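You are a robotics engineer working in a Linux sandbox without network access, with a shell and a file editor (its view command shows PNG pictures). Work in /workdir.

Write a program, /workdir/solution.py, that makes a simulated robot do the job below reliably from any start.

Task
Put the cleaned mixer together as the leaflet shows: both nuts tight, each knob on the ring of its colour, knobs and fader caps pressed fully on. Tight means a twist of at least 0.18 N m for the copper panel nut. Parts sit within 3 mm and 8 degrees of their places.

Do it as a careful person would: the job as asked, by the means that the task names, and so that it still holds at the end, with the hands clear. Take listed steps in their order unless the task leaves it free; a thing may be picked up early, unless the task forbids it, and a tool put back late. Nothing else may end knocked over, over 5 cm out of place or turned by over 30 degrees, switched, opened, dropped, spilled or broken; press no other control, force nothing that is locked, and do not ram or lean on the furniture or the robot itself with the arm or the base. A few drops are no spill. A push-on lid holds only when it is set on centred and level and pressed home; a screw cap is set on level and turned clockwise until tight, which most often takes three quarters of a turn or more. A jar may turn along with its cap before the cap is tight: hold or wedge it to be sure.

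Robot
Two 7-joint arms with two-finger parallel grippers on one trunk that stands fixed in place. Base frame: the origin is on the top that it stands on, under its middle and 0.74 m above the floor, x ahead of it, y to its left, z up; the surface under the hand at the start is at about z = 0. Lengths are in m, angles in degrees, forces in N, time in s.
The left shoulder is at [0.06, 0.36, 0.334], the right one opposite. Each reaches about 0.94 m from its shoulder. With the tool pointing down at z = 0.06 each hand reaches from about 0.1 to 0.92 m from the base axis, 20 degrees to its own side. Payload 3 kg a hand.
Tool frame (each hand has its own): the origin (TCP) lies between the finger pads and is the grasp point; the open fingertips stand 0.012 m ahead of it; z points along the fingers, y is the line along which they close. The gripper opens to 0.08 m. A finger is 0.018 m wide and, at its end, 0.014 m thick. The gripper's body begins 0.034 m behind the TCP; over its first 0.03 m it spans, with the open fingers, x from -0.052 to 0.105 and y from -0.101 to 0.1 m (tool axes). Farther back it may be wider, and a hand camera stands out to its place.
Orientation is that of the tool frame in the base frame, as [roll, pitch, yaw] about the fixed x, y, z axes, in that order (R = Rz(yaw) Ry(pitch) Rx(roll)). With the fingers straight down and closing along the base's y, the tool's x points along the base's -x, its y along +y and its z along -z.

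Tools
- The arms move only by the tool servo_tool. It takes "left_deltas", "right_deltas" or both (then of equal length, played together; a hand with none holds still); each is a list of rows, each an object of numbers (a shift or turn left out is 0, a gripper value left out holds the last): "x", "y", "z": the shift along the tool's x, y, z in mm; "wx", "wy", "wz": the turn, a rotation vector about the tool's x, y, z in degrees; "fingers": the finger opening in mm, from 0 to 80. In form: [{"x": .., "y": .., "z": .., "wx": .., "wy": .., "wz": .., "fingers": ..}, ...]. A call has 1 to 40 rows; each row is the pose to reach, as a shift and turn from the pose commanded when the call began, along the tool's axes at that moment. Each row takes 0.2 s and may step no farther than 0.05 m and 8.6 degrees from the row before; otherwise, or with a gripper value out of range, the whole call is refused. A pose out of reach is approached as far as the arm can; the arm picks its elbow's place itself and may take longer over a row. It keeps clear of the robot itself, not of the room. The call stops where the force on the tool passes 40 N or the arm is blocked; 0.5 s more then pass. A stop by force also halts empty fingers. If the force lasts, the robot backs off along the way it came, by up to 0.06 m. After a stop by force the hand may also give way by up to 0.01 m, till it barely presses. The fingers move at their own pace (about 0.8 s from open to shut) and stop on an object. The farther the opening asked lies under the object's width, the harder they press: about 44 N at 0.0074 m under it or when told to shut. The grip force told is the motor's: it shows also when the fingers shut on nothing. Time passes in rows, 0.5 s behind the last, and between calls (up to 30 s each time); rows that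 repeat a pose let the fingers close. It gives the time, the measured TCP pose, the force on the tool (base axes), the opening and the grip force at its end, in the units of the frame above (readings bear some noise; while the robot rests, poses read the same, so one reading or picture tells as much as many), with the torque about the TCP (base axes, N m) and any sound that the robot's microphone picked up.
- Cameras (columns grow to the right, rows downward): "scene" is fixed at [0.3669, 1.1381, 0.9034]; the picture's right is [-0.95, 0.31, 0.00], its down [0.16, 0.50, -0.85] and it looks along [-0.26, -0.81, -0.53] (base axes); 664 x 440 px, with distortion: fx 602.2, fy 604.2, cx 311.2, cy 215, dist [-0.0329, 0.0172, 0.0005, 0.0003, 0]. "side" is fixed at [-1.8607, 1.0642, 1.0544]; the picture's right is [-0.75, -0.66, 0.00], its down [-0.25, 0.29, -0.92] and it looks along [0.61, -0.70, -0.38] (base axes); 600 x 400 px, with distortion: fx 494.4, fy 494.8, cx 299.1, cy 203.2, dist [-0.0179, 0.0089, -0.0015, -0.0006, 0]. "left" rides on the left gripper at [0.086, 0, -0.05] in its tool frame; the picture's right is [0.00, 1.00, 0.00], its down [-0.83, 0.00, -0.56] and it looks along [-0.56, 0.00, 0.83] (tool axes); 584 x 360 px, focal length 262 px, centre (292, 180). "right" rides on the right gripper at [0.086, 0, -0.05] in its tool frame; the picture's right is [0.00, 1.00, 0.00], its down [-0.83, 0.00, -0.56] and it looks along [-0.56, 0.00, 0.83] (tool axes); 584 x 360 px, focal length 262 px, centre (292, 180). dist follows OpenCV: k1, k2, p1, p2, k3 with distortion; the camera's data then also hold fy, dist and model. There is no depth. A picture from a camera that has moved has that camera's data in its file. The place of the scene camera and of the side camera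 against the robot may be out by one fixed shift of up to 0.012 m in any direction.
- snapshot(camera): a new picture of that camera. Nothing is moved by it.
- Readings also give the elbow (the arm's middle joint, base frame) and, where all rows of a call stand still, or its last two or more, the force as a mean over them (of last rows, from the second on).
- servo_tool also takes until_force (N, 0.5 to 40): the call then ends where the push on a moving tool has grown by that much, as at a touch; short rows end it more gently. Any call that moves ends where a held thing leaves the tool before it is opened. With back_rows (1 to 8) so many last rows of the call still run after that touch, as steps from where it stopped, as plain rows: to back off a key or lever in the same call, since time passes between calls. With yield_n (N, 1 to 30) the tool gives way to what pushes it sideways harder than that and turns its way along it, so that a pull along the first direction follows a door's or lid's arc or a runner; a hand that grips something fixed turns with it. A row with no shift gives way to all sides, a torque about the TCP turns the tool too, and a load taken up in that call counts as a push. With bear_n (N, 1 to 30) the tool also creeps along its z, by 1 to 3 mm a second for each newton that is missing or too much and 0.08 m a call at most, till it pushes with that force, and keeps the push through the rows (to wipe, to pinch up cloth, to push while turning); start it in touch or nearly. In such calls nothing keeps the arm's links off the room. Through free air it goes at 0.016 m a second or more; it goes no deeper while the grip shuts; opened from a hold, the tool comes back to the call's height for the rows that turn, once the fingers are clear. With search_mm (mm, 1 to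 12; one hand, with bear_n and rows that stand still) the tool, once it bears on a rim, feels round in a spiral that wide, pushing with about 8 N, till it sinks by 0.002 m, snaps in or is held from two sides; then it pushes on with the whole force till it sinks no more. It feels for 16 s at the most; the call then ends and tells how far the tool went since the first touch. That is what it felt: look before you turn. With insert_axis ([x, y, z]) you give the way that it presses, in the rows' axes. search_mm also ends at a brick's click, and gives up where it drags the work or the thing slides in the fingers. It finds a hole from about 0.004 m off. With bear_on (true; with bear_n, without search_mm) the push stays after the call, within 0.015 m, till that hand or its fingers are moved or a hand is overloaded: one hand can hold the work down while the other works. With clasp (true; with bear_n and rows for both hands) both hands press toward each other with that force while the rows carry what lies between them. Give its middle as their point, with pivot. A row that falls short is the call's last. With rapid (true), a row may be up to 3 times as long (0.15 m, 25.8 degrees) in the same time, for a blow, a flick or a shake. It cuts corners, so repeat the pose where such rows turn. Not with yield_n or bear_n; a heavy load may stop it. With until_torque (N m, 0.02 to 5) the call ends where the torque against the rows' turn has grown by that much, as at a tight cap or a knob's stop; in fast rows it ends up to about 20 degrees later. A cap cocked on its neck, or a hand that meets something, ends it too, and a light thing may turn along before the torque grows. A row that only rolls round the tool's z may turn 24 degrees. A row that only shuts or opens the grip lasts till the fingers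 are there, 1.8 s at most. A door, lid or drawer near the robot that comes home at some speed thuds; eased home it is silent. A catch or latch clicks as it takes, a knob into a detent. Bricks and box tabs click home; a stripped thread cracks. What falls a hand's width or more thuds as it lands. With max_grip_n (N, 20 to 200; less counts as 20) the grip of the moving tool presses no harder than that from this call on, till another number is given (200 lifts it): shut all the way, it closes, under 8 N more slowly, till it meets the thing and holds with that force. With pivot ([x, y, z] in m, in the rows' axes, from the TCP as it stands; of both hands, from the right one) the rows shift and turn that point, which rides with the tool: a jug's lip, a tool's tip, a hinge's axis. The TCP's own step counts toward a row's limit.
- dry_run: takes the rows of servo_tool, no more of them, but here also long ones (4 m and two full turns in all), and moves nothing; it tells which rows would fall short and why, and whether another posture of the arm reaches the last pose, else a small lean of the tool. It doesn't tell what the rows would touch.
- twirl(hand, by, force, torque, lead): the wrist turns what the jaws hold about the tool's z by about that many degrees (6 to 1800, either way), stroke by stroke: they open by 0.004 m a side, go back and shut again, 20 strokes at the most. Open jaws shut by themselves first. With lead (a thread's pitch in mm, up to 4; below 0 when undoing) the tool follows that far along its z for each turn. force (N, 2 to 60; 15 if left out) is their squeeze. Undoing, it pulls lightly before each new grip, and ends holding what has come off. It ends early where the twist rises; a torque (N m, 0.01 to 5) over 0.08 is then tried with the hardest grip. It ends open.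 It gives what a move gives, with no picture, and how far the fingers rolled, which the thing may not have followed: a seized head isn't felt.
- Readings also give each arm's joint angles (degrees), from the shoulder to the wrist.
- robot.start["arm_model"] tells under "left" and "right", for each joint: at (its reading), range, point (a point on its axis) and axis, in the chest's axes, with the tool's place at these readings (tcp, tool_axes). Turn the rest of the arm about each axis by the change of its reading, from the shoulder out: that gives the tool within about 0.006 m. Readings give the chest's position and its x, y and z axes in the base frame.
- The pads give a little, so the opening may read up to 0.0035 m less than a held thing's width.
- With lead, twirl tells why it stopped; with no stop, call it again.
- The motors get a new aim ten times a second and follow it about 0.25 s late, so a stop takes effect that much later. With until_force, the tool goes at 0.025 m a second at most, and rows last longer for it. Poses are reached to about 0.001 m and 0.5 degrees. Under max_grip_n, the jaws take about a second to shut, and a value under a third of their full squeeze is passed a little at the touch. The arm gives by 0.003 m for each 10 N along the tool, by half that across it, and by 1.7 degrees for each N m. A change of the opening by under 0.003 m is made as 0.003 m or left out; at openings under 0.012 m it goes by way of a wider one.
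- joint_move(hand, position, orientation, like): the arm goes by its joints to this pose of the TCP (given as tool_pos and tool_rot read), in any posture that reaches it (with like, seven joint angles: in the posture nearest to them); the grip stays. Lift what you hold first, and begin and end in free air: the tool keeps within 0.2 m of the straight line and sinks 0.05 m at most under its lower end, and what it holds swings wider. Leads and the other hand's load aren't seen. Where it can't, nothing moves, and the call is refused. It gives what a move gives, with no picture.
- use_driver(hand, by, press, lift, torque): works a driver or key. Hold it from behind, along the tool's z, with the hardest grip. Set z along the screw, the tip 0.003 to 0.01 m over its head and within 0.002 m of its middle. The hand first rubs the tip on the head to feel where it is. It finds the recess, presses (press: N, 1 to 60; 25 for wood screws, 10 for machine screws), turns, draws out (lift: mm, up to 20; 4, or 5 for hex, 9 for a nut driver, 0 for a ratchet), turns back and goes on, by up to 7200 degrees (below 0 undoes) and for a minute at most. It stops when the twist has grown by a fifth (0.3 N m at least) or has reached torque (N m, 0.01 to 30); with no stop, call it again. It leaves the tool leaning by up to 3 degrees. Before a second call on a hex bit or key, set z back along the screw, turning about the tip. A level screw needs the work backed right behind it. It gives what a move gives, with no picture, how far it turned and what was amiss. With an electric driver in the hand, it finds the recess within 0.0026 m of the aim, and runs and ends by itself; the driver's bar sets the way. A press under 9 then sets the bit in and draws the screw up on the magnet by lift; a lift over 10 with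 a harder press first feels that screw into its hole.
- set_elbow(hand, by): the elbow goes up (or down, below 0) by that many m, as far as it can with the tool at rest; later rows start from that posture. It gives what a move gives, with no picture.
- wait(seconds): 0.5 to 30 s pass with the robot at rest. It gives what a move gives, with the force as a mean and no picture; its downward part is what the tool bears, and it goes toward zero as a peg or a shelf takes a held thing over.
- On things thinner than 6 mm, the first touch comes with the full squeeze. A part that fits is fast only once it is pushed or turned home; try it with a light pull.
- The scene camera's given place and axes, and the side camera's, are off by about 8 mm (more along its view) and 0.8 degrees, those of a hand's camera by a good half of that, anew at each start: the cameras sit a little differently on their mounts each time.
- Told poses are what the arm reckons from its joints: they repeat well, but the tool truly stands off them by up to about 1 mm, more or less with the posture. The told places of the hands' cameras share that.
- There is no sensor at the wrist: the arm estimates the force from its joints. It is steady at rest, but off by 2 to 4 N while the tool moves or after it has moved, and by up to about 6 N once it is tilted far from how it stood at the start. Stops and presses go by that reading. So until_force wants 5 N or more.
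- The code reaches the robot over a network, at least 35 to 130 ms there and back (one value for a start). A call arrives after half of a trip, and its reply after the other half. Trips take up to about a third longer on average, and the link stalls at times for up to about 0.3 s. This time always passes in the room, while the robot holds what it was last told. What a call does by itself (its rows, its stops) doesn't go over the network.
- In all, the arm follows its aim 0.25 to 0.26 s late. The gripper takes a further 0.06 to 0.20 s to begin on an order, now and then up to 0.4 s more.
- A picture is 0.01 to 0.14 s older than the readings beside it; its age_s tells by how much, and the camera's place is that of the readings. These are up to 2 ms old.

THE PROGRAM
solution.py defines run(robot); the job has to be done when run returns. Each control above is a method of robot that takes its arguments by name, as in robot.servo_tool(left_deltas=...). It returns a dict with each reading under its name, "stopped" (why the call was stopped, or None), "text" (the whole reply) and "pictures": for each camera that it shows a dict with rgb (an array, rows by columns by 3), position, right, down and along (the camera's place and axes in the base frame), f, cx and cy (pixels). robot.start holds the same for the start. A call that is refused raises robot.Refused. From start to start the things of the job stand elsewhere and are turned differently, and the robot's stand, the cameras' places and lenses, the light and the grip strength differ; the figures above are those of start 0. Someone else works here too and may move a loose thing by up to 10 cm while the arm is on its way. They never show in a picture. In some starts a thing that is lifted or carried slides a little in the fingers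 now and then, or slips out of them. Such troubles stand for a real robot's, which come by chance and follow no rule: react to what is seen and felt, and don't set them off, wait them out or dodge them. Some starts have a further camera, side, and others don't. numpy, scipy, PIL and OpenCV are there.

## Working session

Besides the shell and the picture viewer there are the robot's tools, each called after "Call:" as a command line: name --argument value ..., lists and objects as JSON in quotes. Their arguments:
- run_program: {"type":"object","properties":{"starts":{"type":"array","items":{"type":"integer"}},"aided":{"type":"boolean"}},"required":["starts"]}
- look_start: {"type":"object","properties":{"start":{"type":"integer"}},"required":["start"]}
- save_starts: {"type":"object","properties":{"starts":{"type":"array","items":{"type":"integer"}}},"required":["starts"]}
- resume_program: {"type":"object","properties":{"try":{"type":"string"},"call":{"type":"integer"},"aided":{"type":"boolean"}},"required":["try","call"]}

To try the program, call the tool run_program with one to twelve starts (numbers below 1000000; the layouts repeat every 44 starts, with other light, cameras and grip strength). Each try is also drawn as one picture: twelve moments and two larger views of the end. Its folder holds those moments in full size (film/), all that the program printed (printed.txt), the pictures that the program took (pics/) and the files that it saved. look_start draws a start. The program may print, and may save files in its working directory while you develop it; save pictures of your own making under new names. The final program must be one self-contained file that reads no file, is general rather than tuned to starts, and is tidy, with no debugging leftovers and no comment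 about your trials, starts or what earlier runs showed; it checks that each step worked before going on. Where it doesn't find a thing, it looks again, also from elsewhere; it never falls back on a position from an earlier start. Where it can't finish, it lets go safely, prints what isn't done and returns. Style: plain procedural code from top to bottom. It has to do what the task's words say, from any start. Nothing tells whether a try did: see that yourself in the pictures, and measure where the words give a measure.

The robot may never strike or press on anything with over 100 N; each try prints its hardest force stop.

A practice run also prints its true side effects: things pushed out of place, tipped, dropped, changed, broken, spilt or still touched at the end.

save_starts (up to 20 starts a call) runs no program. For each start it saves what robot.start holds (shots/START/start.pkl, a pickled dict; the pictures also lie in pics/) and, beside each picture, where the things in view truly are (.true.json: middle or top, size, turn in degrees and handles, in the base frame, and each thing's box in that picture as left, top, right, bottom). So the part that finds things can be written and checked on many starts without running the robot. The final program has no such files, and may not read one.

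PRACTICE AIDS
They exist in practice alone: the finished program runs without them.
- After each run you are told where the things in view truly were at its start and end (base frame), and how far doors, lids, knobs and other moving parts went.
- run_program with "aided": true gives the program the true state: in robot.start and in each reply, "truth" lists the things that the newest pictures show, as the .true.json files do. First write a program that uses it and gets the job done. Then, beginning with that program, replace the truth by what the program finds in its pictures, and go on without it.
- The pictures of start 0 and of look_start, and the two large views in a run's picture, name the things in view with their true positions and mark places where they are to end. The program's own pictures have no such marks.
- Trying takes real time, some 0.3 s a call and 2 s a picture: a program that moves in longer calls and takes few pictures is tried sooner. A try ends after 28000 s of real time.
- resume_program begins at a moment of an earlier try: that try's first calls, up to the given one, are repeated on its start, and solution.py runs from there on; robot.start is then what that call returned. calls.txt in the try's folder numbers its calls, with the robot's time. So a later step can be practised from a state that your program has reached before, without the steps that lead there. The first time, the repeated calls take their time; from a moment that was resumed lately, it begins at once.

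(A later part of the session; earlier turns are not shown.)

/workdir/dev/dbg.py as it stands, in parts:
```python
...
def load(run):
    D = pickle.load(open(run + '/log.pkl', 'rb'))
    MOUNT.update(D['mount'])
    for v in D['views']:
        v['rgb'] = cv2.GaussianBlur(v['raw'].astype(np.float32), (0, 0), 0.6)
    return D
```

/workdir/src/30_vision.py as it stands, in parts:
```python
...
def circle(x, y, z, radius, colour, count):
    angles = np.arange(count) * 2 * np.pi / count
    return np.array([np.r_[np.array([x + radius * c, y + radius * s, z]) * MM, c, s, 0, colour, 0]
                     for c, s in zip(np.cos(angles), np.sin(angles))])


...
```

```bash
cd /workdir; ls; ls src dev runs; cat src/10_geo.py src/20_motion.py
```

```text
dev
pics
runs
shots
solution.py
src
start0
summ.py
dev:
a1.py
a2.py
a3.py
a4.py
a5.py
a6.py
a7.py
a8.py
base.py
build.sh
cal_left0.npy
cal_right0.npy
dbg.py
geo.py
lib.py
mont.py
p1.py
p2.py
p3.py
p4.py
tools.py

runs:
002_start1
003_start0
004_start0
005_start10
005_start15
005_start17
005_start2
005_start6
005_start8
006_start0
006_start1
006_start3
006_start4

src:
10_geo.py
20_motion.py
30_vision.py
40_models.py
import cv2
import numpy as np
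from scipy.optimize import least_squares
from scipy.spatial.transform import Rotation

MM = 0.001
HANDS = ('left', 'right')
OTHER = {'left': 'right', 'right': 'left'}
SIDE = {'left': 1, 'right': -1}
UP = np.array([0.0, 0.0, 1.0])


# ------------------------------------------------------------------ poses

def pose(xyz=(0, 0, 0), rot=None):
    T = np.eye(4)
    T[:3, 3] = xyz
    if rot is not None:
        T[:3, :3] = rot
    return T


def turn(axes, degrees):
    return Rotation.from_euler(axes, degrees, degrees=True).as_matrix()


def spin(vector):
    return Rotation.from_rotvec(vector).as_matrix()


def nudge(six):
    return pose(six[:3], spin(six[3:6]))


def six_of(T):
    return np.r_[T[:3, 3], Rotation.from_matrix(T[:3, :3]).as_rotvec()]


def inv(T):
    return pose(-T[:3, :3].T @ T[:3, 3], T[:3, :3].T)


def apply(T, points):
    return np.asarray(points) @ T[:3, :3].T + T[:3, 3]


def raised(T, height):
    return pose((0, 0, height)) @ T


def norm(v):
    return np.linalg.norm(v, axis=-1)


def unit(v):
    return np.asarray(v) / np.maximum(norm(v), 1e-12)[..., None]


def wrap(degrees, period=360):
    return (degrees + period / 2) % period - period / 2


def yaw_of(T):
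    return np.degrees(np.arctan2(T[1, 0], T[0, 0]))


def tilt_of(T):
    return np.degrees(np.arccos(np.clip(T[2, 2], -1, 1)))


def gap(A, B):
    """Distance and angle (degrees) between two poses."""
    d = six_of(inv(A) @ B)
    return norm(d[:3]), np.degrees(norm(d[3:]))


def swing(a, b):
    """Rotation vector of the shortest turn from direction a to direction b."""
    axis = np.cross(a, b)
    return unit(axis) * np.arctan2(norm(axis), np.dot(a, b))


# ------------------------------------------------------------------ arms

DOWN = np.diag([-1.0, 1.0, -1.0])
WRIST_RANGE = (-209, 119)
NOW = {}        # newest readings


def tool(hand):
    return pose(NOW[hand + '_tool_pos'], turn('xyz', NOW[hand + '_tool_rot']))


def opening(hand):
    return NOW[hand + '_gripper_width']


def downward(xyz, yaw, pitch=0):
    """Tool pose with the fingers down; a positive pitch raises the camera's side."""
    return pose(xyz, turn('z', yaw) @ turn('y', pitch) @ DOWN)


def from_shoulder(hand, xyz):
    return np.array([xyz[0] - 0.06, xyz[1] - 0.36 * SIDE[hand]])


def bearing(hand, xyz):
    x, y = from_shoulder(hand, xyz)
    return np.degrees(np.arctan2(y, x))


def lean_and_roll(T):
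    lean = swing(-UP, T[:3, 2])
    return lean, yaw_of(spin(-lean) @ T[:3, :3] @ DOWN)


def wrist_at(hand, T):
    """About where the last joint stands with the tool at T."""
    return wrap(SIDE[hand] * (lean_and_roll(T)[1] - bearing(hand, T[:3, 3])) + 45) - 45


def path(hand, goals, step):
    """Poses from the tool through the goals, rolling the way that the wrist's range allows."""
    poses, start, wrist = [], tool(hand), NOW[hand + '_joint angles'][6]
    for goal in goals:
        (lean0, roll0), (lean1, roll1) = lean_and_roll(start), lean_and_roll(goal)
        roll = wrap(roll1 - roll0)
        wrist += SIDE[hand] * (roll - bearing(hand, goal[:3, 3]) + bearing(hand, start[:3, 3]))
        if abs(roll) > 15 and not WRIST_RANGE[0] < wrist < WRIST_RANGE[1]:
            back = -360 * np.sign(wrist)
            wrist, roll = wrist + back, roll + SIDE[hand] * back
        shift = goal[:3, 3] - start[:3, 3]
        angle = np.hypot(roll, np.degrees(norm(lean1 - lean0)))
        count = int(np.ceil(max(norm(shift) / step, angle / min(7.5, 400 * step), 1)))
        for s in np.arange(1, count + 1) / count:
            rot = spin(lean0 + s * (lean1 - lean0)) @ turn('z', roll0 + s * roll) @ DOWN
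            poses.append(pose(start[:3, 3] + s * shift, rot))
        start = goal
    return poses


def rows_for(hand, poses, **extra):
    origin = inv(tool(hand))
    sixes = [six_of(origin @ T) for T in poses]
    return [dict(zip(('x', 'y', 'z', 'wx', 'wy', 'wz'), np.r_[d[:3] / MM, np.degrees(d[3:])].tolist()), **extra)
            for d in sixes]


def servo(robot, rows, **options):
    reply = robot.servo_tool(**{hand + '_deltas': r for hand, r in rows.items()}, **options)
    NOW.update(reply)
    trace(rows, options, reply)
    return reply


def move(robot, goals, step=0.04, fingers=None, **options):
    """Takes each hand through its goals; returns why it stopped short, or None."""
    paths = {hand: path(hand, g if isinstance(g, list) else [g], step) for hand, g in goals.items()}
    length = max(len(p) for p in paths.values()) + 1
    paths = {hand: p + p[-1:] * (length - len(p)) for hand, p in paths.items()}
    extra = {} if fingers is None else {'fingers': float(fingers / MM)}
    chunk = int(np.ceil(length / np.ceil(length / (22 if step > 0.01 else 40))))
    for first in range(0, length, chunk):
        parts = {hand: p[first:first + chunk] for hand, p in paths.items()}
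        reply = servo(robot, {hand: rows_for(hand, p, **extra) for hand, p in parts.items()}, **options)
        if reply['stopped']:
            return reply['stopped']
        if not options and any(np.greater(gap(tool(hand), p[-1]), (5 * MM, 1)).all() or
                               np.greater(gap(tool(hand), p[-1]), (9 * MM, 3)).any() for hand, p in parts.items()):
            return 'out of reach'
    return None


def park_pose(hand):
    return downward((0.36, 0.62 * SIDE[hand], 0.28), 20 * SIDE[hand])
```

```bash
cd /workdir; cat src/30_vision.py src/40_models.py
```

```text
# ------------------------------------------------------------------ cameras

CAMERA = pose((0.086, 0, -0.05), np.array([[0, 1, 0], [-0.8264, 0, -0.5631], [-0.5631, 0, 0.8264]]).T)
MOUNT = {}      # per hand: where its camera really sits against its told pose
LIGHT = np.array([1, 1, 1]) / 3
GREEN = np.array([-1.0, 1, 0])
BLUE = np.array([-1.0, 0, 1])


def viewpoint(target, distance, yaw, pitch):
    """Tool pose from which the hand's camera looks at the target."""
    T = downward((0, 0, 0), yaw, pitch)
    return pose(np.asarray(target) - apply(T @ CAMERA, (0, 0, distance))) @ T


def look(robot, hand):
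    pic = robot.snapshot(camera=hand)['pictures'][hand]
    axes = Rotation.from_matrix(np.array([pic['right'], pic['down'], pic['along']]).T).as_matrix()
    view = {'hand': hand, 'rgb': cv2.GaussianBlur(np.asarray(pic['rgb'], np.float32), (0, 0), 0.6),
            'told': pose(pic['position'], axes), 'f': pic['f'], 'centre': np.array([pic['cx'], pic['cy']]) - 0.5,
            'tool': tool(hand), 'opening': opening(hand)}
    record(view, pic)
    return view


def eye(view):
    return view['told'] @ MOUNT[view['hand']]


def project(view, points, camera=None):
    q = apply(inv(eye(view) if camera is None else camera), points)
    return q[..., :2] / np.maximum(q[..., 2:], 1e-3) * view['f'] + view['centre']


def on_level(view, pixels, z):
    """Where the rays through the pixels meet the level z."""
    E, uv = eye(view), (np.asarray(pixels) - view['centre']) / view['f']
    rays = np.concatenate([uv, np.ones(uv.shape[:-1] + (1,))], -1) @ E[:3, :3].T
    return E[:3, 3] + rays * (z - E[2, 3]) / np.minimum(rays[..., 2:], -0.05)


def sample(image, pixels):
    uv = np.asarray(pixels, np.float32)
    grid = uv if uv.ndim == 3 else uv.reshape(1, -1, 2)
    out = cv2.remap(image, grid[..., 0], grid[..., 1], cv2.INTER_LINEAR, borderMode=cv2.BORDER_REPLICATE)
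    return out.reshape(uv.shape[:-1] + image.shape[2:])


def in_frame(view, pixels, margin=3):
    return ((pixels > margin) & (pixels < np.array(view['rgb'].shape[1::-1]) - 1 - margin)).all(-1)


def box(x, y, z):
    """A box from its three ranges in mm."""
    return np.array([x, y, z], float).T * MM


def screened(origin, points, boxes):
    """Which of the points cannot be seen from the origin for the boxes."""
    hidden = np.zeros(len(points), bool)
    rays = points - origin
    rays = np.where(np.abs(rays) < 1e-9, 1e-9, rays)
    for low, high in boxes:
        a, b = (low - origin) / rays, (high - origin) / rays
        enter, leave = np.minimum(a, b).max(1), np.maximum(a, b).min(1)
        hidden |= (enter < leave) & (leave > 0) & (enter < 1 - 0.5 * MM / norm(rays))
    return hidden


def finger_boxes(width, margin=0.0):
    w = width / MM / 2
    return [box((-x - margin, x + margin), sorted((s * (w + y0 - margin), s * (w + y1 + margin))), (z0, z1 + margin))
            for s in (-1, 1) for x, y0, y1, z0, z1 in ((9, 0, 14, -10, 12), (10.5, 3, 21, -22, -10), (11, 3, 27, -40, -22))]


def visible(view, points):
    T = inv(view['tool'])
    behind = screened(apply(T, eye(view)[:3, 3]), apply(T, points), finger_boxes(view['opening'], 1.5))
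    return in_frame(view, project(view, points)) & ~behind


# ------------------------------------------------------------------ fitting outlines to pictures
# An outline has one row per edge point: place (3), outward normal (3), the colour weights that are
# higher inside than outside (3), and how far a wall hangs below it (negative: skip it if the wall shows).

def rectangle(x, y, z, colour, wall=0.0, step=5):
    rows = []
    for k, normal in enumerate((-1, 1)):
        for t in np.linspace(y[0] + 2, y[1] - 2, max(2, int((y[1] - y[0]) / step))):
            rows.append([x[k], t, z, normal, 0, 0])
        for t in np.linspace(x[0] + 2, x[1] - 2, max(2, int((x[1] - x[0]) / step))):
            rows.append([t, y[k], z, 0, normal, 0])
    return np.array([np.r_[np.multiply(r[:3], MM), r[3:], colour, wall * MM] for r in rows])


def circle(x, y, z, radius, colour, count):
    angles = np.arange(count) * 2 * np.pi / count
    return np.array([np.r_[np.array([x + radius * c, y + radius * s, z]) * MM, c, s, 0, colour, 0]
                     for c, s in zip(np.cos(angles), np.sin(angles))])


def strongest_edge(profiles, offsets, reach):
    """Per profile, the offset (pixels) and height of its steepest fall."""
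    fall = profiles[:, :-4] - profiles[:, 4:]
    offsets = offsets[2:-2]
    k = np.argmax((fall * (1 - 0.4 * (offsets / reach) ** 2))[:, 1:-1], 1) + 1
    a, b, c = (fall[np.arange(len(k)), k + i] for i in (-1, 0, 1))
    return offsets[k] + 0.5 * np.clip(0.5 * (a - c) / np.minimum(a - 2 * b + c, -1e-6), -1, 1), b


def find_edges(view, model, T, reach):
    """Looks across the model's edges; gives their points, the pixels found, the normals there, and which were found."""
    edges, origin = model['edges'], apply(inv(T), eye(view)[:3, 3])
    points, normals = edges[:, :3].copy(), edges[:, 3:6]
    wall = np.where(((origin - points) * normals).sum(1) > 0, edges[:, 9], 0)
    points[:, 2] -= wall
    keep = (wall >= 0) & ~screened(origin, points + normals * 0.6 * MM, model['boxes']) & visible(view, apply(T, points))
    points, normals, colours = points[keep], normals[keep], edges[keep, 6:9]
    if not keep.any():
        return points, np.zeros((0, 2)), np.zeros((0, 2)), np.zeros(0, bool)
    at = project(view, apply(T, points))
    along = unit(project(view, apply(T, points + np.cross(normals, UP) * 0.1 * MM)) - at)
    across = along[:, ::-1] * (1, -1)
    across *= np.sign(((project(view, apply(T, points + normals * 0.1 * MM)) - at) * across).sum(1))[:, None]
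    offsets = np.arange(-reach - 1.5, reach + 1.6, 0.5)
    profiles = (sample(view['rgb'], at[:, None] + across[:, None] * offsets[:, None]) * colours[:, None]).sum(2)
    offset, height = strongest_edge(profiles, offsets, reach)
    return points, at + across * offset[:, None], across, height > 7


def misses(view, hits, T, camera=None):
    points, pixels, across, _ = hits
    return ((project(view, apply(T, points), camera) - pixels) * across).sum(1)


def fit(views, model, T, slack, reaches=(8, 5, 3, 2), finder=find_edges):
    """Moves pose T, held back by the slack (mm and degrees, own axes), until the model's edges lie on
    those in the views. Gives the pose and the share of the visible edge points that agree."""
    prior, stiffness = inv(T), 0.5 / np.r_[np.multiply(slack[:3], MM), np.radians(slack[3:])]
    for reach in reaches:
        hits = [finder(view, model, T, reach) for view in views]
        found = np.concatenate([h[3] for h in hits])
        if found.sum() < 8:
            return T, 0.0
        for _ in range(3):
            r, *moved = [np.concatenate([misses(view, h, T @ nudge(d)) for view, h in zip(views, hits)])
                         for d in np.vstack([np.zeros(6), np.eye(6) * 1e-6])]
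            J = (np.array(moved) - r).T / 1e-6
            weight = found / (1 + (r / max(0.4, reach / 3 - 0.3)) ** 2)
            H = J.T @ (J * weight[:, None]) + np.diag(stiffness ** 2)
            T = T @ nudge(-np.linalg.solve(H, J.T @ (weight * r) + stiffness ** 2 * six_of(prior @ T)))
    return T, np.mean(found & (np.abs(r) < 1.0))


def match(view, model, z, count=1):
    """Rough poses, with their scores, where the model's picture from above fits the level z."""
    cell = 2.5 * MM
    middle = on_level(view, view['centre'], z)
    xs, ys = (middle[i] + np.arange(-150, 151) * cell for i in (0, 1))
    ground = np.stack(np.broadcast_arrays(xs[None], ys[:, None], z), -1)
    pixels = project(view, ground)
    image = model['channels'](sample(cv2.GaussianBlur(view['rgb'], (0, 0), 1), pixels)).astype(np.float32)
    image[~in_frame(view, pixels)] = 0
    half = int(model['radius'] / cell)
    grid = np.stack(np.meshgrid(*[np.arange(-half, half + 1) * cell / MM] * 2), -1)
    best, best_yaw = np.full((301 - 2 * half,) * 2, -1.0), np.zeros((301 - 2 * half,) * 2)
    for yaw in range(-180, 180, 4):
        local = grid @ turn('z', yaw)[:2, :2]
        pattern = model['pattern'](local[..., 0], local[..., 1]).astype(np.float32)
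        score = cv2.matchTemplate(image, pattern, cv2.TM_CCORR) / np.maximum(pattern, 0).sum()
        best_yaw[score > best] = yaw
        best = np.maximum(best, score)
    results = []
    for _ in range(count):
        row, col = np.unravel_index(np.argmax(best), best.shape)
        T = pose((xs[col + half], ys[row + half], z), turn('z', best_yaw[row, col]))
        results.append((T, best[row, col]))
        local = apply(inv(T), ground[half:-half, half:-half])
        best[(np.abs(local[..., :2]) < model['size']).all(-1)] = -1
    return results


# ------------------------------------------------------------------ the large parts
# Their frames: x towards the mixer's rear, z up. Dimensions in mm.

CHANNELS = (-55, 0, 55)
BLUE_X, WHITE_X, LEVER_X, PIN_X = 38, 3, -40, 65
STUDS = ((66, -91), (66, 91))
BOARD_Z = 12 * MM
RAIL_Z, RIM_Z = 18 * MM, 40 * MM            # above the case's foot
PCB, PLATE = 1.6 * MM, 2 * MM               # thicknesses


def ramp(value, low, high):
    return np.clip((value - low) / (high - low), 0, 1)


def tint(rgb, weights):
    return rgb @ weights / (rgb.sum(-1) + 30)


def panel_channels(rgb):
    grey = rgb.mean(-1).astype(np.float32)
    return np.dstack([ramp(tint(rgb, BLUE), 0.15, 0.3), ramp(grey / (cv2.blur(grey, (9, 9)) + 5), 0.85, 0.6)])


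def panel_pattern(x, y):
    y = np.abs(np.abs(y) - np.where(np.abs(y) > 27, 55, 0))
    r = np.hypot(x - BLUE_X, y)
    return np.dstack([1.0 * ((r > 5) & (r < 12)) - 0.5 * ((r > 15) & (r < 20)),
                      1.0 * ((np.abs(x - LEVER_X) < 20) & (y < 2.5) | (np.hypot(x - WHITE_X, y) < 4))])


def case_channels(rgb):
    grey = rgb.mean(-1).astype(np.float32)
    return np.dstack([ramp(grey / (cv2.blur(grey, (21, 21)) + 5), 1.1, 1.6) * ramp(tint(rgb, BLUE), -0.1, -0.05),
                      ramp(tint(rgb, BLUE), -0.08, -0.03) * ramp(grey, 130, 90) * ramp(tint(rgb, BLUE), 0.25, 0.15)])


def case_pattern(x, y):
    x, y = np.abs(x), np.abs(y)
    return np.dstack([1.0 * ((np.abs(x - PIN_X) < 6) & (y < 78)) - 0.3 * ((x < 50) & (y < 90)),
                      0.1 * ((x < 50) & (y < 90))])


def card_channels(rgb):
    green, blue = ramp(tint(rgb, GREEN), 0.03, 0.12), ramp(tint(rgb, np.array([0, -1, 1])), 0.0, 0.06)
    return np.dstack([green, green * blue])


def card_pattern(x, y):
    inside, near = (np.abs(x) < 71) & (np.abs(y) < 19), (np.abs(x) < 80) & (np.abs(y) < 28)
    fader = (np.abs(x + 37) < 26) & (np.abs(y) < 10)
    return np.dstack([1.0 * (inside & ~fader) - 0.4 * (near & ~inside),
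                      0.5 * inside * ((np.abs(x - 20) < 30) * 1.0 - (x < -18))])


PANEL = {    # origin: the middle of its upper face
    'edges': np.vstack([circle(BLUE_X, y, 0, 12.5, BLUE, 24) for y in CHANNELS] +
                       [circle(WHITE_X, y, 0, 4.8, -LIGHT, 10) for y in CHANNELS] +
                       [rectangle((-60.7, -19.3), (y - 2.75, y + 2.75), 0, -LIGHT, step=6) for y in CHANNELS] +
                       [circle(x, y, 0, 3.5, -LIGHT, 8) for x, y in STUDS]),
    'boxes': [box((-46, 26), (y - 6, y + 6), (19, 30)) for y in (-92.5, 92.5)] +
             [box((x - 5, x + 5), (y - 5, y + 5), (0, 20)) for x in (-40, 20) for y in (-92.5, 92.5)],
    'channels': panel_channels, 'pattern': panel_pattern, 'radius': 0.095, 'size': (0.085, 0.105)}

CASE = {     # origin: midway between the upper faces of its rails
    'edges': np.vstack([rectangle((x - 7, x + 7), (-80, 80), 0, LIGHT, wall=-1) for x in (-PIN_X, PIN_X)]),
    'boxes': [box((-85, -82), (-105, 105), (-18, 22)), box((82, 85), (-105, 105), (-18, 22)),
              box((-85, 85), (-105, -102), (-18, 22)), box((-85, 85), (102, 105), (-18, 22)),
              box((56, 85), (-105, -83), (-18, 22)), box((56, 85), (83, 105), (-18, 22))] +
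             [box((x - 4, x + 4), (y - 4, y + 4), (0, 9)) for x in (-PIN_X, PIN_X) for y in CHANNELS],
    'channels': case_channels, 'pattern': case_pattern, 'radius': 0.11, 'size': (0.085, 0.105)}

CARD = {     # origin: the middle of the circuit board's upper face
    'edges': np.vstack([rectangle((-72, 72), (-20, 20), 0, GREEN, wall=1.6, step=3)] +
                       [rectangle((x - 8, x + 8), (-7.5, 7.5), 12, np.array([0, -1.0, 1]), wall=-1) for x in (WHITE_X, BLUE_X)]),
    'boxes': [box((-60, -15), (-6, 6), (0, 12)), box((-45, -35), (-2, 2), (0, 37)),
              box((16, 23), (-17, -10), (0, 10)), box((48, 56), (10, 17), (0, 10))] +
             [box((x - 8, x + 8), (-7.5, 7.5), (0, 12)) for x in (WHITE_X, BLUE_X)] +
             [box((x - 4, x + 4), (-4, 4), (0, 37)) for x in (WHITE_X, BLUE_X)],
    'channels': card_channels, 'pattern': card_pattern, 'radius': 0.085, 'size': (0.09, 0.025)}

LYING = (20, 20, 0.5, 0.1, 0.1, 10)         # slack of a thing that lies flat at a known height
FREE = (20, 20, 10, 5, 5, 10)


def calibrate(views, panel):
    """Finds how the camera sits on its hand from several views of the panel; gives the panel's pose."""
    hand, seen = views[0]['hand'], []
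    for view in views:
        rough, score = match(view, PANEL, panel[2, 3])[0]
        T, share = fit([view], PANEL, rough, FREE, (6, 4, 3, 2, 2))
        if score > 0.4 and share > 0.6:
            seen.append((view, find_edges(view, PANEL, T, 2)))
    if len(seen) < 4:
        return None

    def errors(p):
        mount, T = nudge(p[:6]), panel @ nudge(p[6:])
        return np.concatenate([misses(view, hits, T, view['told'] @ mount)[hits[3]] for view, hits in seen] +
                              [p[:3] / 0.01, p[3:6] / 0.004, p[9:11] / 0.002])

    start = least_squares(errors, np.zeros(12), x_scale=0.01).x
    best = least_squares(errors, start, loss='soft_l1', f_scale=0.3, x_scale=0.01)
    note('calibration', hand, len(seen), best.x[:3] / MM, np.degrees(best.x[3:6]), np.median(np.abs(best.fun)))
    if np.median(np.abs(best.fun)) > 0.5:
        return None
    MOUNT[hand] = nudge(best.x[:6])
    return panel @ nudge(best.x[6:])
```

```bash
cd /workdir; cat dev/dbg.py dev/build.sh dev/lib.py dev/mont.py dev/p3.py
```

```text
import pickle, time
np.set_printoptions(precision=2, suppress=True, linewidth=200)
LOG = []
OUT = []
def begin(robot):
    OUT[:] = [open('notes.txt', 'w')]
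    NOW.update(robot.start)
    MOUNT.update(left=np.eye(4), right=np.eye(4))
TAG = ['']
def note(*a):
    if OUT:
        print('[%6.1f]' % NOW.get('clock', 0), *a, file=OUT[0], flush=True)
    else:
        print(*a)
def trace(rows, options, reply):
    if reply['stopped'] or options:
        h = list(rows)[0]
        note('  servo', list(rows), len(rows[h]), options, 'stopped:', reply['stopped'], 'pos', np.array(reply[h + '_tool_pos']) * 1000, 'F', reply[h + '_ft_force'], 'M', reply[h + '_moment'], 'w', reply[h + '_gripper_width'], reply[h + '_gripper_force'])
    extra = [l for l in reply['text'].split('\n') if l.split(':')[0] not in KNOWN and 'joints allow' not in l]
    if extra: note('   text:', ' | '.join(extra)[:600])
KNOWN = {'head pan, tilt', 'clock', 'chest position', 'chest axes', 'truth'} | {h + k for h in ('left', 'right') for k in ('_tool_pos', '_tool_rot', '_ft_force', '_moment', '_gripper_width', '_gripper_force', '_joint angles', '_elbow')}
def record(view, pic):
    d = {k: v for k, v in view.items() if k != 'rgb'}
    d.update(raw=np.asarray(pic['rgb']), tag=TAG[0], clock=NOW.get('clock'), mount=MOUNT.get(view['hand']), truth=NOW.get('truth'), q=NOW[view['hand'] + '_joint angles'])
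    view['id'] = d['id'] = len(LOG)
    LOG.append(d)
def dump(**extra):
    pickle.dump(dict(views=LOG, mount=dict(MOUNT), **extra), open('log.pkl', 'wb'))
def show(T):
    return '(%.1f %.1f %.1f | yaw %.1f tilt %.1f)' % (*(T[:3, 3] * 1000), yaw_of(T), tilt_of(T))
def load(run):
    D = pickle.load(open(run + '/log.pkl', 'rb'))
    MOUNT.update(D['mount'])
    for v in D['views']:
        v['rgb'] = cv2.GaussianBlur(v['raw'].astype(np.float32), (0, 0), 0.6)
    return D
#!/bin/bash
# build.sh main.py : development build
cd /workdir; cat src/*.py dev/dbg.py "$@" > solution.py; python3 -c "import ast;ast.parse(open('solution.py').read())"
import glob
for _f in sorted(glob.glob('/workdir/src/*.py')) + ['/workdir/dev/dbg.py']:
    exec(compile(open(_f).read(), _f, 'exec'))
def save(f, im): cv2.imwrite(f, np.ascontiguousarray(np.clip(im, 0, 255).astype(np.uint8)[..., ::-1]))
def tile(ims, cols):
    H = max(i.shape[0] for i in ims); W = max(i.shape[1] for i in ims)
    M = np.zeros(((len(ims) + cols - 1) // cols * H, cols * W, 3), np.uint8)
    for k, i in enumerate(ims): M[k // cols * H:k // cols * H + i.shape[0], k % cols * W:k % cols * W + i.shape[1]] = np.clip(i, 0, 255)
    return M
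def overlay(view, model, T, sc=2, finder=None):
    im = cv2.resize(np.clip(view['rgb'], 0, 255).astype(np.uint8), None, fx=sc, fy=sc, interpolation=cv2.INTER_CUBIC)
    hits = (finder or find_edges)(view, model, T, 2)
    if len(hits[0]):
        r = misses(view, hits, T)
        for p, ok, e in zip(project(view, apply(T, hits[0])), hits[3], r):
            cv2.circle(im, tuple(np.round((p + 0.5) * sc - 0.5).astype(int).tolist()), 1, (255, 255, 0) if ok and abs(e) < 1 else (255, 0, 255), -1)
    return im
def old_views(run, tag, hand):
    out = []
    for l in pickle.load(open(run + '/log.pkl', 'rb')):
        if l['tag'] == tag and l['h'] == hand:
            pic = l['pic']
            axes = Rotation.from_matrix(np.array([pic['right'], pic['down'], pic['along']]).T).as_matrix()
            out.append({'hand': hand, 'rgb': cv2.GaussianBlur(np.asarray(pic['rgb'], np.float32), (0, 0), 0.6), 'told': pose(pic['position'], axes), 'f': pic['f'], 'centre': np.array([pic['cx'], pic['cy']]) - 0.5, 'tool': pose(l['pos'], turn('xyz', l['rot'])), 'opening': l['w']})
    return out
import sys,cv2,numpy as np
# usage: mont.py out cols scale rot files...
out,cols,sc,rot=sys.argv[1],int(sys.argv[2]),float(sys.argv[3]),int(sys.argv[4])
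ims=[]
for f in sys.argv[5:]:
    crop=None
    if ':' in f: f,c=f.split(':'); crop=list(map(int,c.split(',')))
    im=cv2.imread(f)
    if crop: im=im[crop[1]:crop[3],crop[0]:crop[2]]
    if rot: im=im[::-1,::-1]
    im=cv2.resize(im,None,fx=sc,fy=sc,interpolation=cv2.INTER_CUBIC if sc>=1 else cv2.INTER_AREA)
    cv2.putText(im,f.split('/')[-1][:-4],(3,12),0,0.4,(0,255,255),1)
    ims.append(im)
H=max(i.shape[0] for i in ims);W=max(i.shape[1] for i in ims)
rows=(len(ims)+cols-1)//cols
M=np.zeros((rows*H,cols*W,3),np.uint8)
for k,i in enumerate(ims): M[k//cols*H:k//cols*H+i.shape[0],k%cols*W:k%cols*W+i.shape[1]]=i
cv2.imwrite(out,M)
def calib_views(robot, hand, panel):
    views = []
    b = bearing(hand, panel[:3, 3])
    for yaw, pitch in ((0, 34), (-60, 5), (-120, 25), (0, -8), (55, 20)):
        r = move(robot, {hand: viewpoint(panel[:3, 3], 0.21, b + SIDE[hand] * yaw, pitch)})
        if r: note('calib move', r)
        views.append(look(robot, hand))
    return views
def run(robot):
  try:
    NOW.update(robot.start)
    MOUNT.update(left=np.eye(4), right=np.eye(4))
    move(robot, {h: [pose((-0.08, 0, 0.03)) @ tool(h), park_pose(h) if h == 'right' else viewpoint((0.38, 0.2, 0), 0.36, 0, 34)] for h in HANDS})
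    TAG[0] = 'find'
    v = look(robot, 'left')
    panel, s = match(v, PANEL, 0.0265)[0]
    note('panel', show(panel), s)
    TAG[0] = 'calib'
    note(show(calibrate(calib_views(robot, 'left', panel), panel)))
    TAG[0] = 'survey'
    for y in (0.2, -0.05):
        move(robot, {'left': viewpoint((0.27, y, 0), 0.27, -20, 30)}); look(robot, 'left')
    move(robot, {'left': park_pose('left'), 'right': viewpoint((0.3, -0.3, 0), 0.3, 0, 34)}); look(robot, 'right')
    TAG[0] = 'calib'
    note(show(calibrate(calib_views(robot, 'right', panel), panel)))
    things = [t for t in TRUTH if t['name'] in ('copper panel nut', 'blue knob', 'white knob', 'fader cap')]
    pick = [t for t in things if t['tilt'] > 5]
    for n in ('copper panel nut', 'white knob'):
        pick += sorted([t for t in things if t['tilt'] <= 5 and t['name'] == n], key=lambda t: t['centre'][2])[:1]
    cur = 'right'
    for t in sorted(pick, key=lambda t: -t['centre'][1]):
        c = np.array(t['centre'])
        hand = 'right' if c[1] > -0.02 or c[1] < -0.34 else 'left'
        if hand != cur:
            move(robot, {cur: [downward((0.4, tool(cur)[1, 3] * 0.5, 0.25), 0), park_pose(cur)]}); cur = hand
            move(robot, {hand: downward((0.35, 0, 0.2), bearing(hand, (0.35, 0, 0)))})
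        b = bearing(hand, c)
        TAG[0] = ('close', t)
        for yaw, pitch, d in ((0, 25, 0.14), (70, 0, 0.15)):
            T = viewpoint(c, d, b + SIDE[hand] * yaw, pitch)
            if pitch == 25:
                r = robot.dry_run(**{hand + '_deltas': rows_for(hand, [T])}); note(r)
            r = move(robot, {hand: [raised(T, 0.03), T]})
            note(t['name'], c, hand, r, NOW[hand + '_joint angles'], wrist_at(hand, T))
            look(robot, hand)
  finally:
    dump(truth=TRUTH)
_run = run
def run(robot):
    global TRUTH
    TRUTH = robot.start['truth']
    _run(robot)
```

View /workdir/start0/pics/000_scene.png

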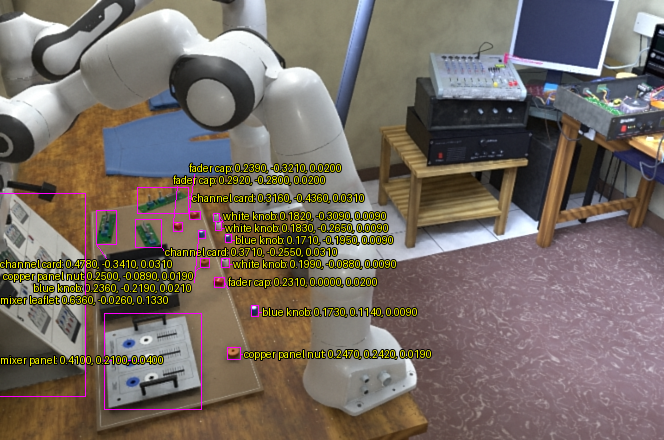

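```bash
cd /workdir; python3 - <<'E'
import pickle, numpy as np, json
np.set_printoptions(precision=4,suppress=True,linewidth=200)
s=pickle.load(open('shots/0/start.pkl','rb'))
print(s.keys())
m=s['arm_model']
for h in m:
    print(h, m[h].keys() if isinstance(m[h],dict) else type(m[h]))
    print(json.dumps(m[h])[:2500])
E
cat summ.py; ls shots/0 shots/0/pics
```

```text
dict_keys(['stopped', 'text', 'clock', 'left_tool_pos', 'left_tool_rot', 'left_ft_force', 'left_moment', 'left_gripper_width', 'left_gripper_force', 'left_joint angles', 'left_elbow', 'right_tool_pos', 'right_tool_rot', 'right_ft_force', 'right_moment', 'right_gripper_width', 'right_gripper_force', 'right_joint angles', 'right_elbow', 'chest position', 'chest axes', 'pictures', 'arm_model'])
left dict_keys(['at', 'range', 'point', 'axis', 'slides', 'tcp', 'tool_axes'])
{"at": [21.94, 17.45, 5.18, 101.08, -1.77, 61.52, 27.69], "range": [[-164.0, 164.0], [-99.0, 99.0], [-164.0, 164.0], [6.0, 174.0], [-164.0, 164.0], [-33.0, 179.0], [-209.0, 119.0]], "point": [[0.06, 0.36, 0.0], [0.06, 0.36, 0.0], [0.1479, 0.3246, 0.3015], [0.2178, 0.2884, 0.2769], [0.5526, 0.1152, 0.1664], [0.5526, 0.1152, 0.1664], [0.6306, 0.0743, 0.0595]], "axis": [[0.0, 0.0, -1.0], [0.3737, 0.9275, 0.0], [-0.2782, 0.1121, -0.954], [0.4521, 0.8916, -0.0271], [-0.7783, 0.4091, 0.4764], [0.4653, 0.8851, 0.0], [-0.0004, 0.0002, 1.0]], "slides": [false, false, false, false, false, false, false], "tcp": [0.6306, 0.0742, -0.0405], "tool_axes": [[-1.0, 0.0007, -0.0004], [0.0007, 1.0, -0.0002], [0.0004, -0.0002, -1.0]]}
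right dict_keys(['at', 'range', 'point', 'axis', 'slides', 'tcp', 'tool_axes'])
{"at": [1.05, -1.38, 1.04, 124.09, 0.09, 57.31, 2.07], "range": [[-164.0, 164.0], [-99.0, 99.0], [-164.0, 164.0], [6.0, 174.0], [-164.0, 164.0], [-33.0, 179.0], [-209.0, 119.0]], "point": [[0.06, -0.36, 0.0], [0.06, -0.36, 0.0], [0.0524, -0.3601, 0.3159], [0.1348, -0.3571, 0.3179], [0.5023, -0.3438, 0.1798], [0.5023, -0.3438, 0.1798], [0.5901, -0.3405, 0.0727]], "axis": [[0.0, 0.0, 1.0], [-0.0184, 0.9998, 0.0], [-0.024, -0.0004, 0.9997], [-0.0365, 0.9993, -0.0004], [0.8408, 0.0305, -0.5405], [-0.0357, 0.9994, 0.0009], [-0.0005, 0.0009, -1.0]], "slides": [false, false, false, false, false, false, false], "tcp": [0.5901, -0.3404, -0.0273], "tool_axes": [[-1.0, 0.0004, 0.0005], [0.0004, 1.0, 0.0009], [-0.0005, 0.0009, -1.0]]}
import json,pickle,glob,sys
for s in range(20):
    t=json.load(open(f'shots/{s}/pics/000_scene.true.json'))['things']
    d=pickle.load(open(f'shots/{s}/start.pkl','rb'))
    print(s,list(d['pictures']),d['left_tool_pos'],d['right_tool_pos'],d['chest position'], [ (round(p['f'],1)) for p in d['pictures'].values()], d['pictures']['scene']['position'])
    for n in ['channel card','mixer panel','mixer leaflet','copper panel nut','blue knob','white knob','fader cap']:
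        print('   ',n,[(x['centre'],x['yaw'],x['tilt']) for x in t if x['name']==n])
    o=[x for x in t if x['name'] not in ['channel card','mixer panel','mixer leaflet','copper panel nut','blue knob','white knob','fader cap']]
    if o: print('   OTHER',o)
shots/0:
pics
start.pkl

shots/0/pics:
000_left.json
000_left.png
000_left.true.json
000_right.json
000_right.png
000_right.true.json
000_scene.json
000_scene.png
000_scene.true.json
000_side.json
000_side.png
000_side.true.json
```

```bash
cd /workdir; python3 - <<'E'
import json,glob,numpy as np
import matplotlib
E
python3 - <<'E'
import json,glob,numpy as np,cv2
im=np.full((420,1200,3),255,np.uint8)
def px(x,y): return (int(600-y*1000), int(380-x*1000+40))
for s in (1,-1):
    for r in (60,130,200): cv2.circle(im,px(0.06,0.36*s),r,(150,150,150),1)
rs=[]
for s in range(20):
    seen={}
    for f in glob.glob(f'/workdir/shots/{s}/pics/*.true.json'):
        for t in json.load(open(f))['things']:
            seen[(t['name'],tuple(t['centre']))]=t
    n=0
    out=[]
    for t in seen.values():
        col={'copper panel nut':(0,120,220),'blue knob':(255,0,0),'white knob':(90,90,90),'fader cap':(0,0,255)}.get(t['name'])
        if col is None: continue
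        n+=1
        x,y,z=t['centre']
        cv2.circle(im,px(x,y),4,col,-1 if t['tilt']>5 else 1)
        r=np.hypot(x-0.06,abs(y)-0.36); rs.append(r)
        if r<0.16: out.append((t['name'][:6],x,y,round(r,3),t['tilt']))
    print(s,n,out)
print(np.histogram(rs,[0,0.1,0.11,0.12,0.13,0.14,0.16,0.18,0.2,0.22,0.25,0.3,0.5]))
cv2.imwrite('/workdir/pics/dist.png',im)
E
```

```text
0 11 [('white ', 0.183, -0.265, np.float64(0.155), 0), ('white ', 0.182, -0.309, np.float64(0.132), 0)]
1 11 [('fader ', 0.217, -0.357, np.float64(0.157), 0)]
2 11 [('fader ', 0.182, -0.33, np.float64(0.126), 90)]
3 11 []
4 11 []
5 11 [('blue k', 0.189, -0.267, np.float64(0.159), 0)]
6 11 [('copper', 0.216, 0.343, np.float64(0.157), 0)]
7 11 []
8 11 [('copper', 0.167, 0.245, np.float64(0.157), 0)]
9 11 [('fader ', 0.179, -0.265, np.float64(0.152), 0)]
10 11 []
11 11 []
12 11 []
13 11 []
14 11 [('blue k', 0.169, -0.265, np.float64(0.145), 180)]
15 11 [('fader ', 0.193, -0.275, np.float64(0.158), 0)]
16 11 []
17 11 []
18 11 [('fader ', 0.192, -0.339, np.float64(0.134), 0), ('fader ', 0.195, -0.281, np.float64(0.156), 0)]
19 11 [('fader ', 0.187, -0.295, np.float64(0.143), 90)]
(array([ 0,  0,  0,  1,  2, 10, 14, 20, 20, 37, 40, 76]), array([0.  , 0.1 , 0.11, 0.12, 0.13, 0.14, 0.16, 0.18, 0.2 , 0.22, 0.25,
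       0.3 , 0.5 ]))Traceback (most recent call last):
  File "<stdin>", line 2, in <module>
ModuleNotFoundError: No module named 'matplotlib'
```

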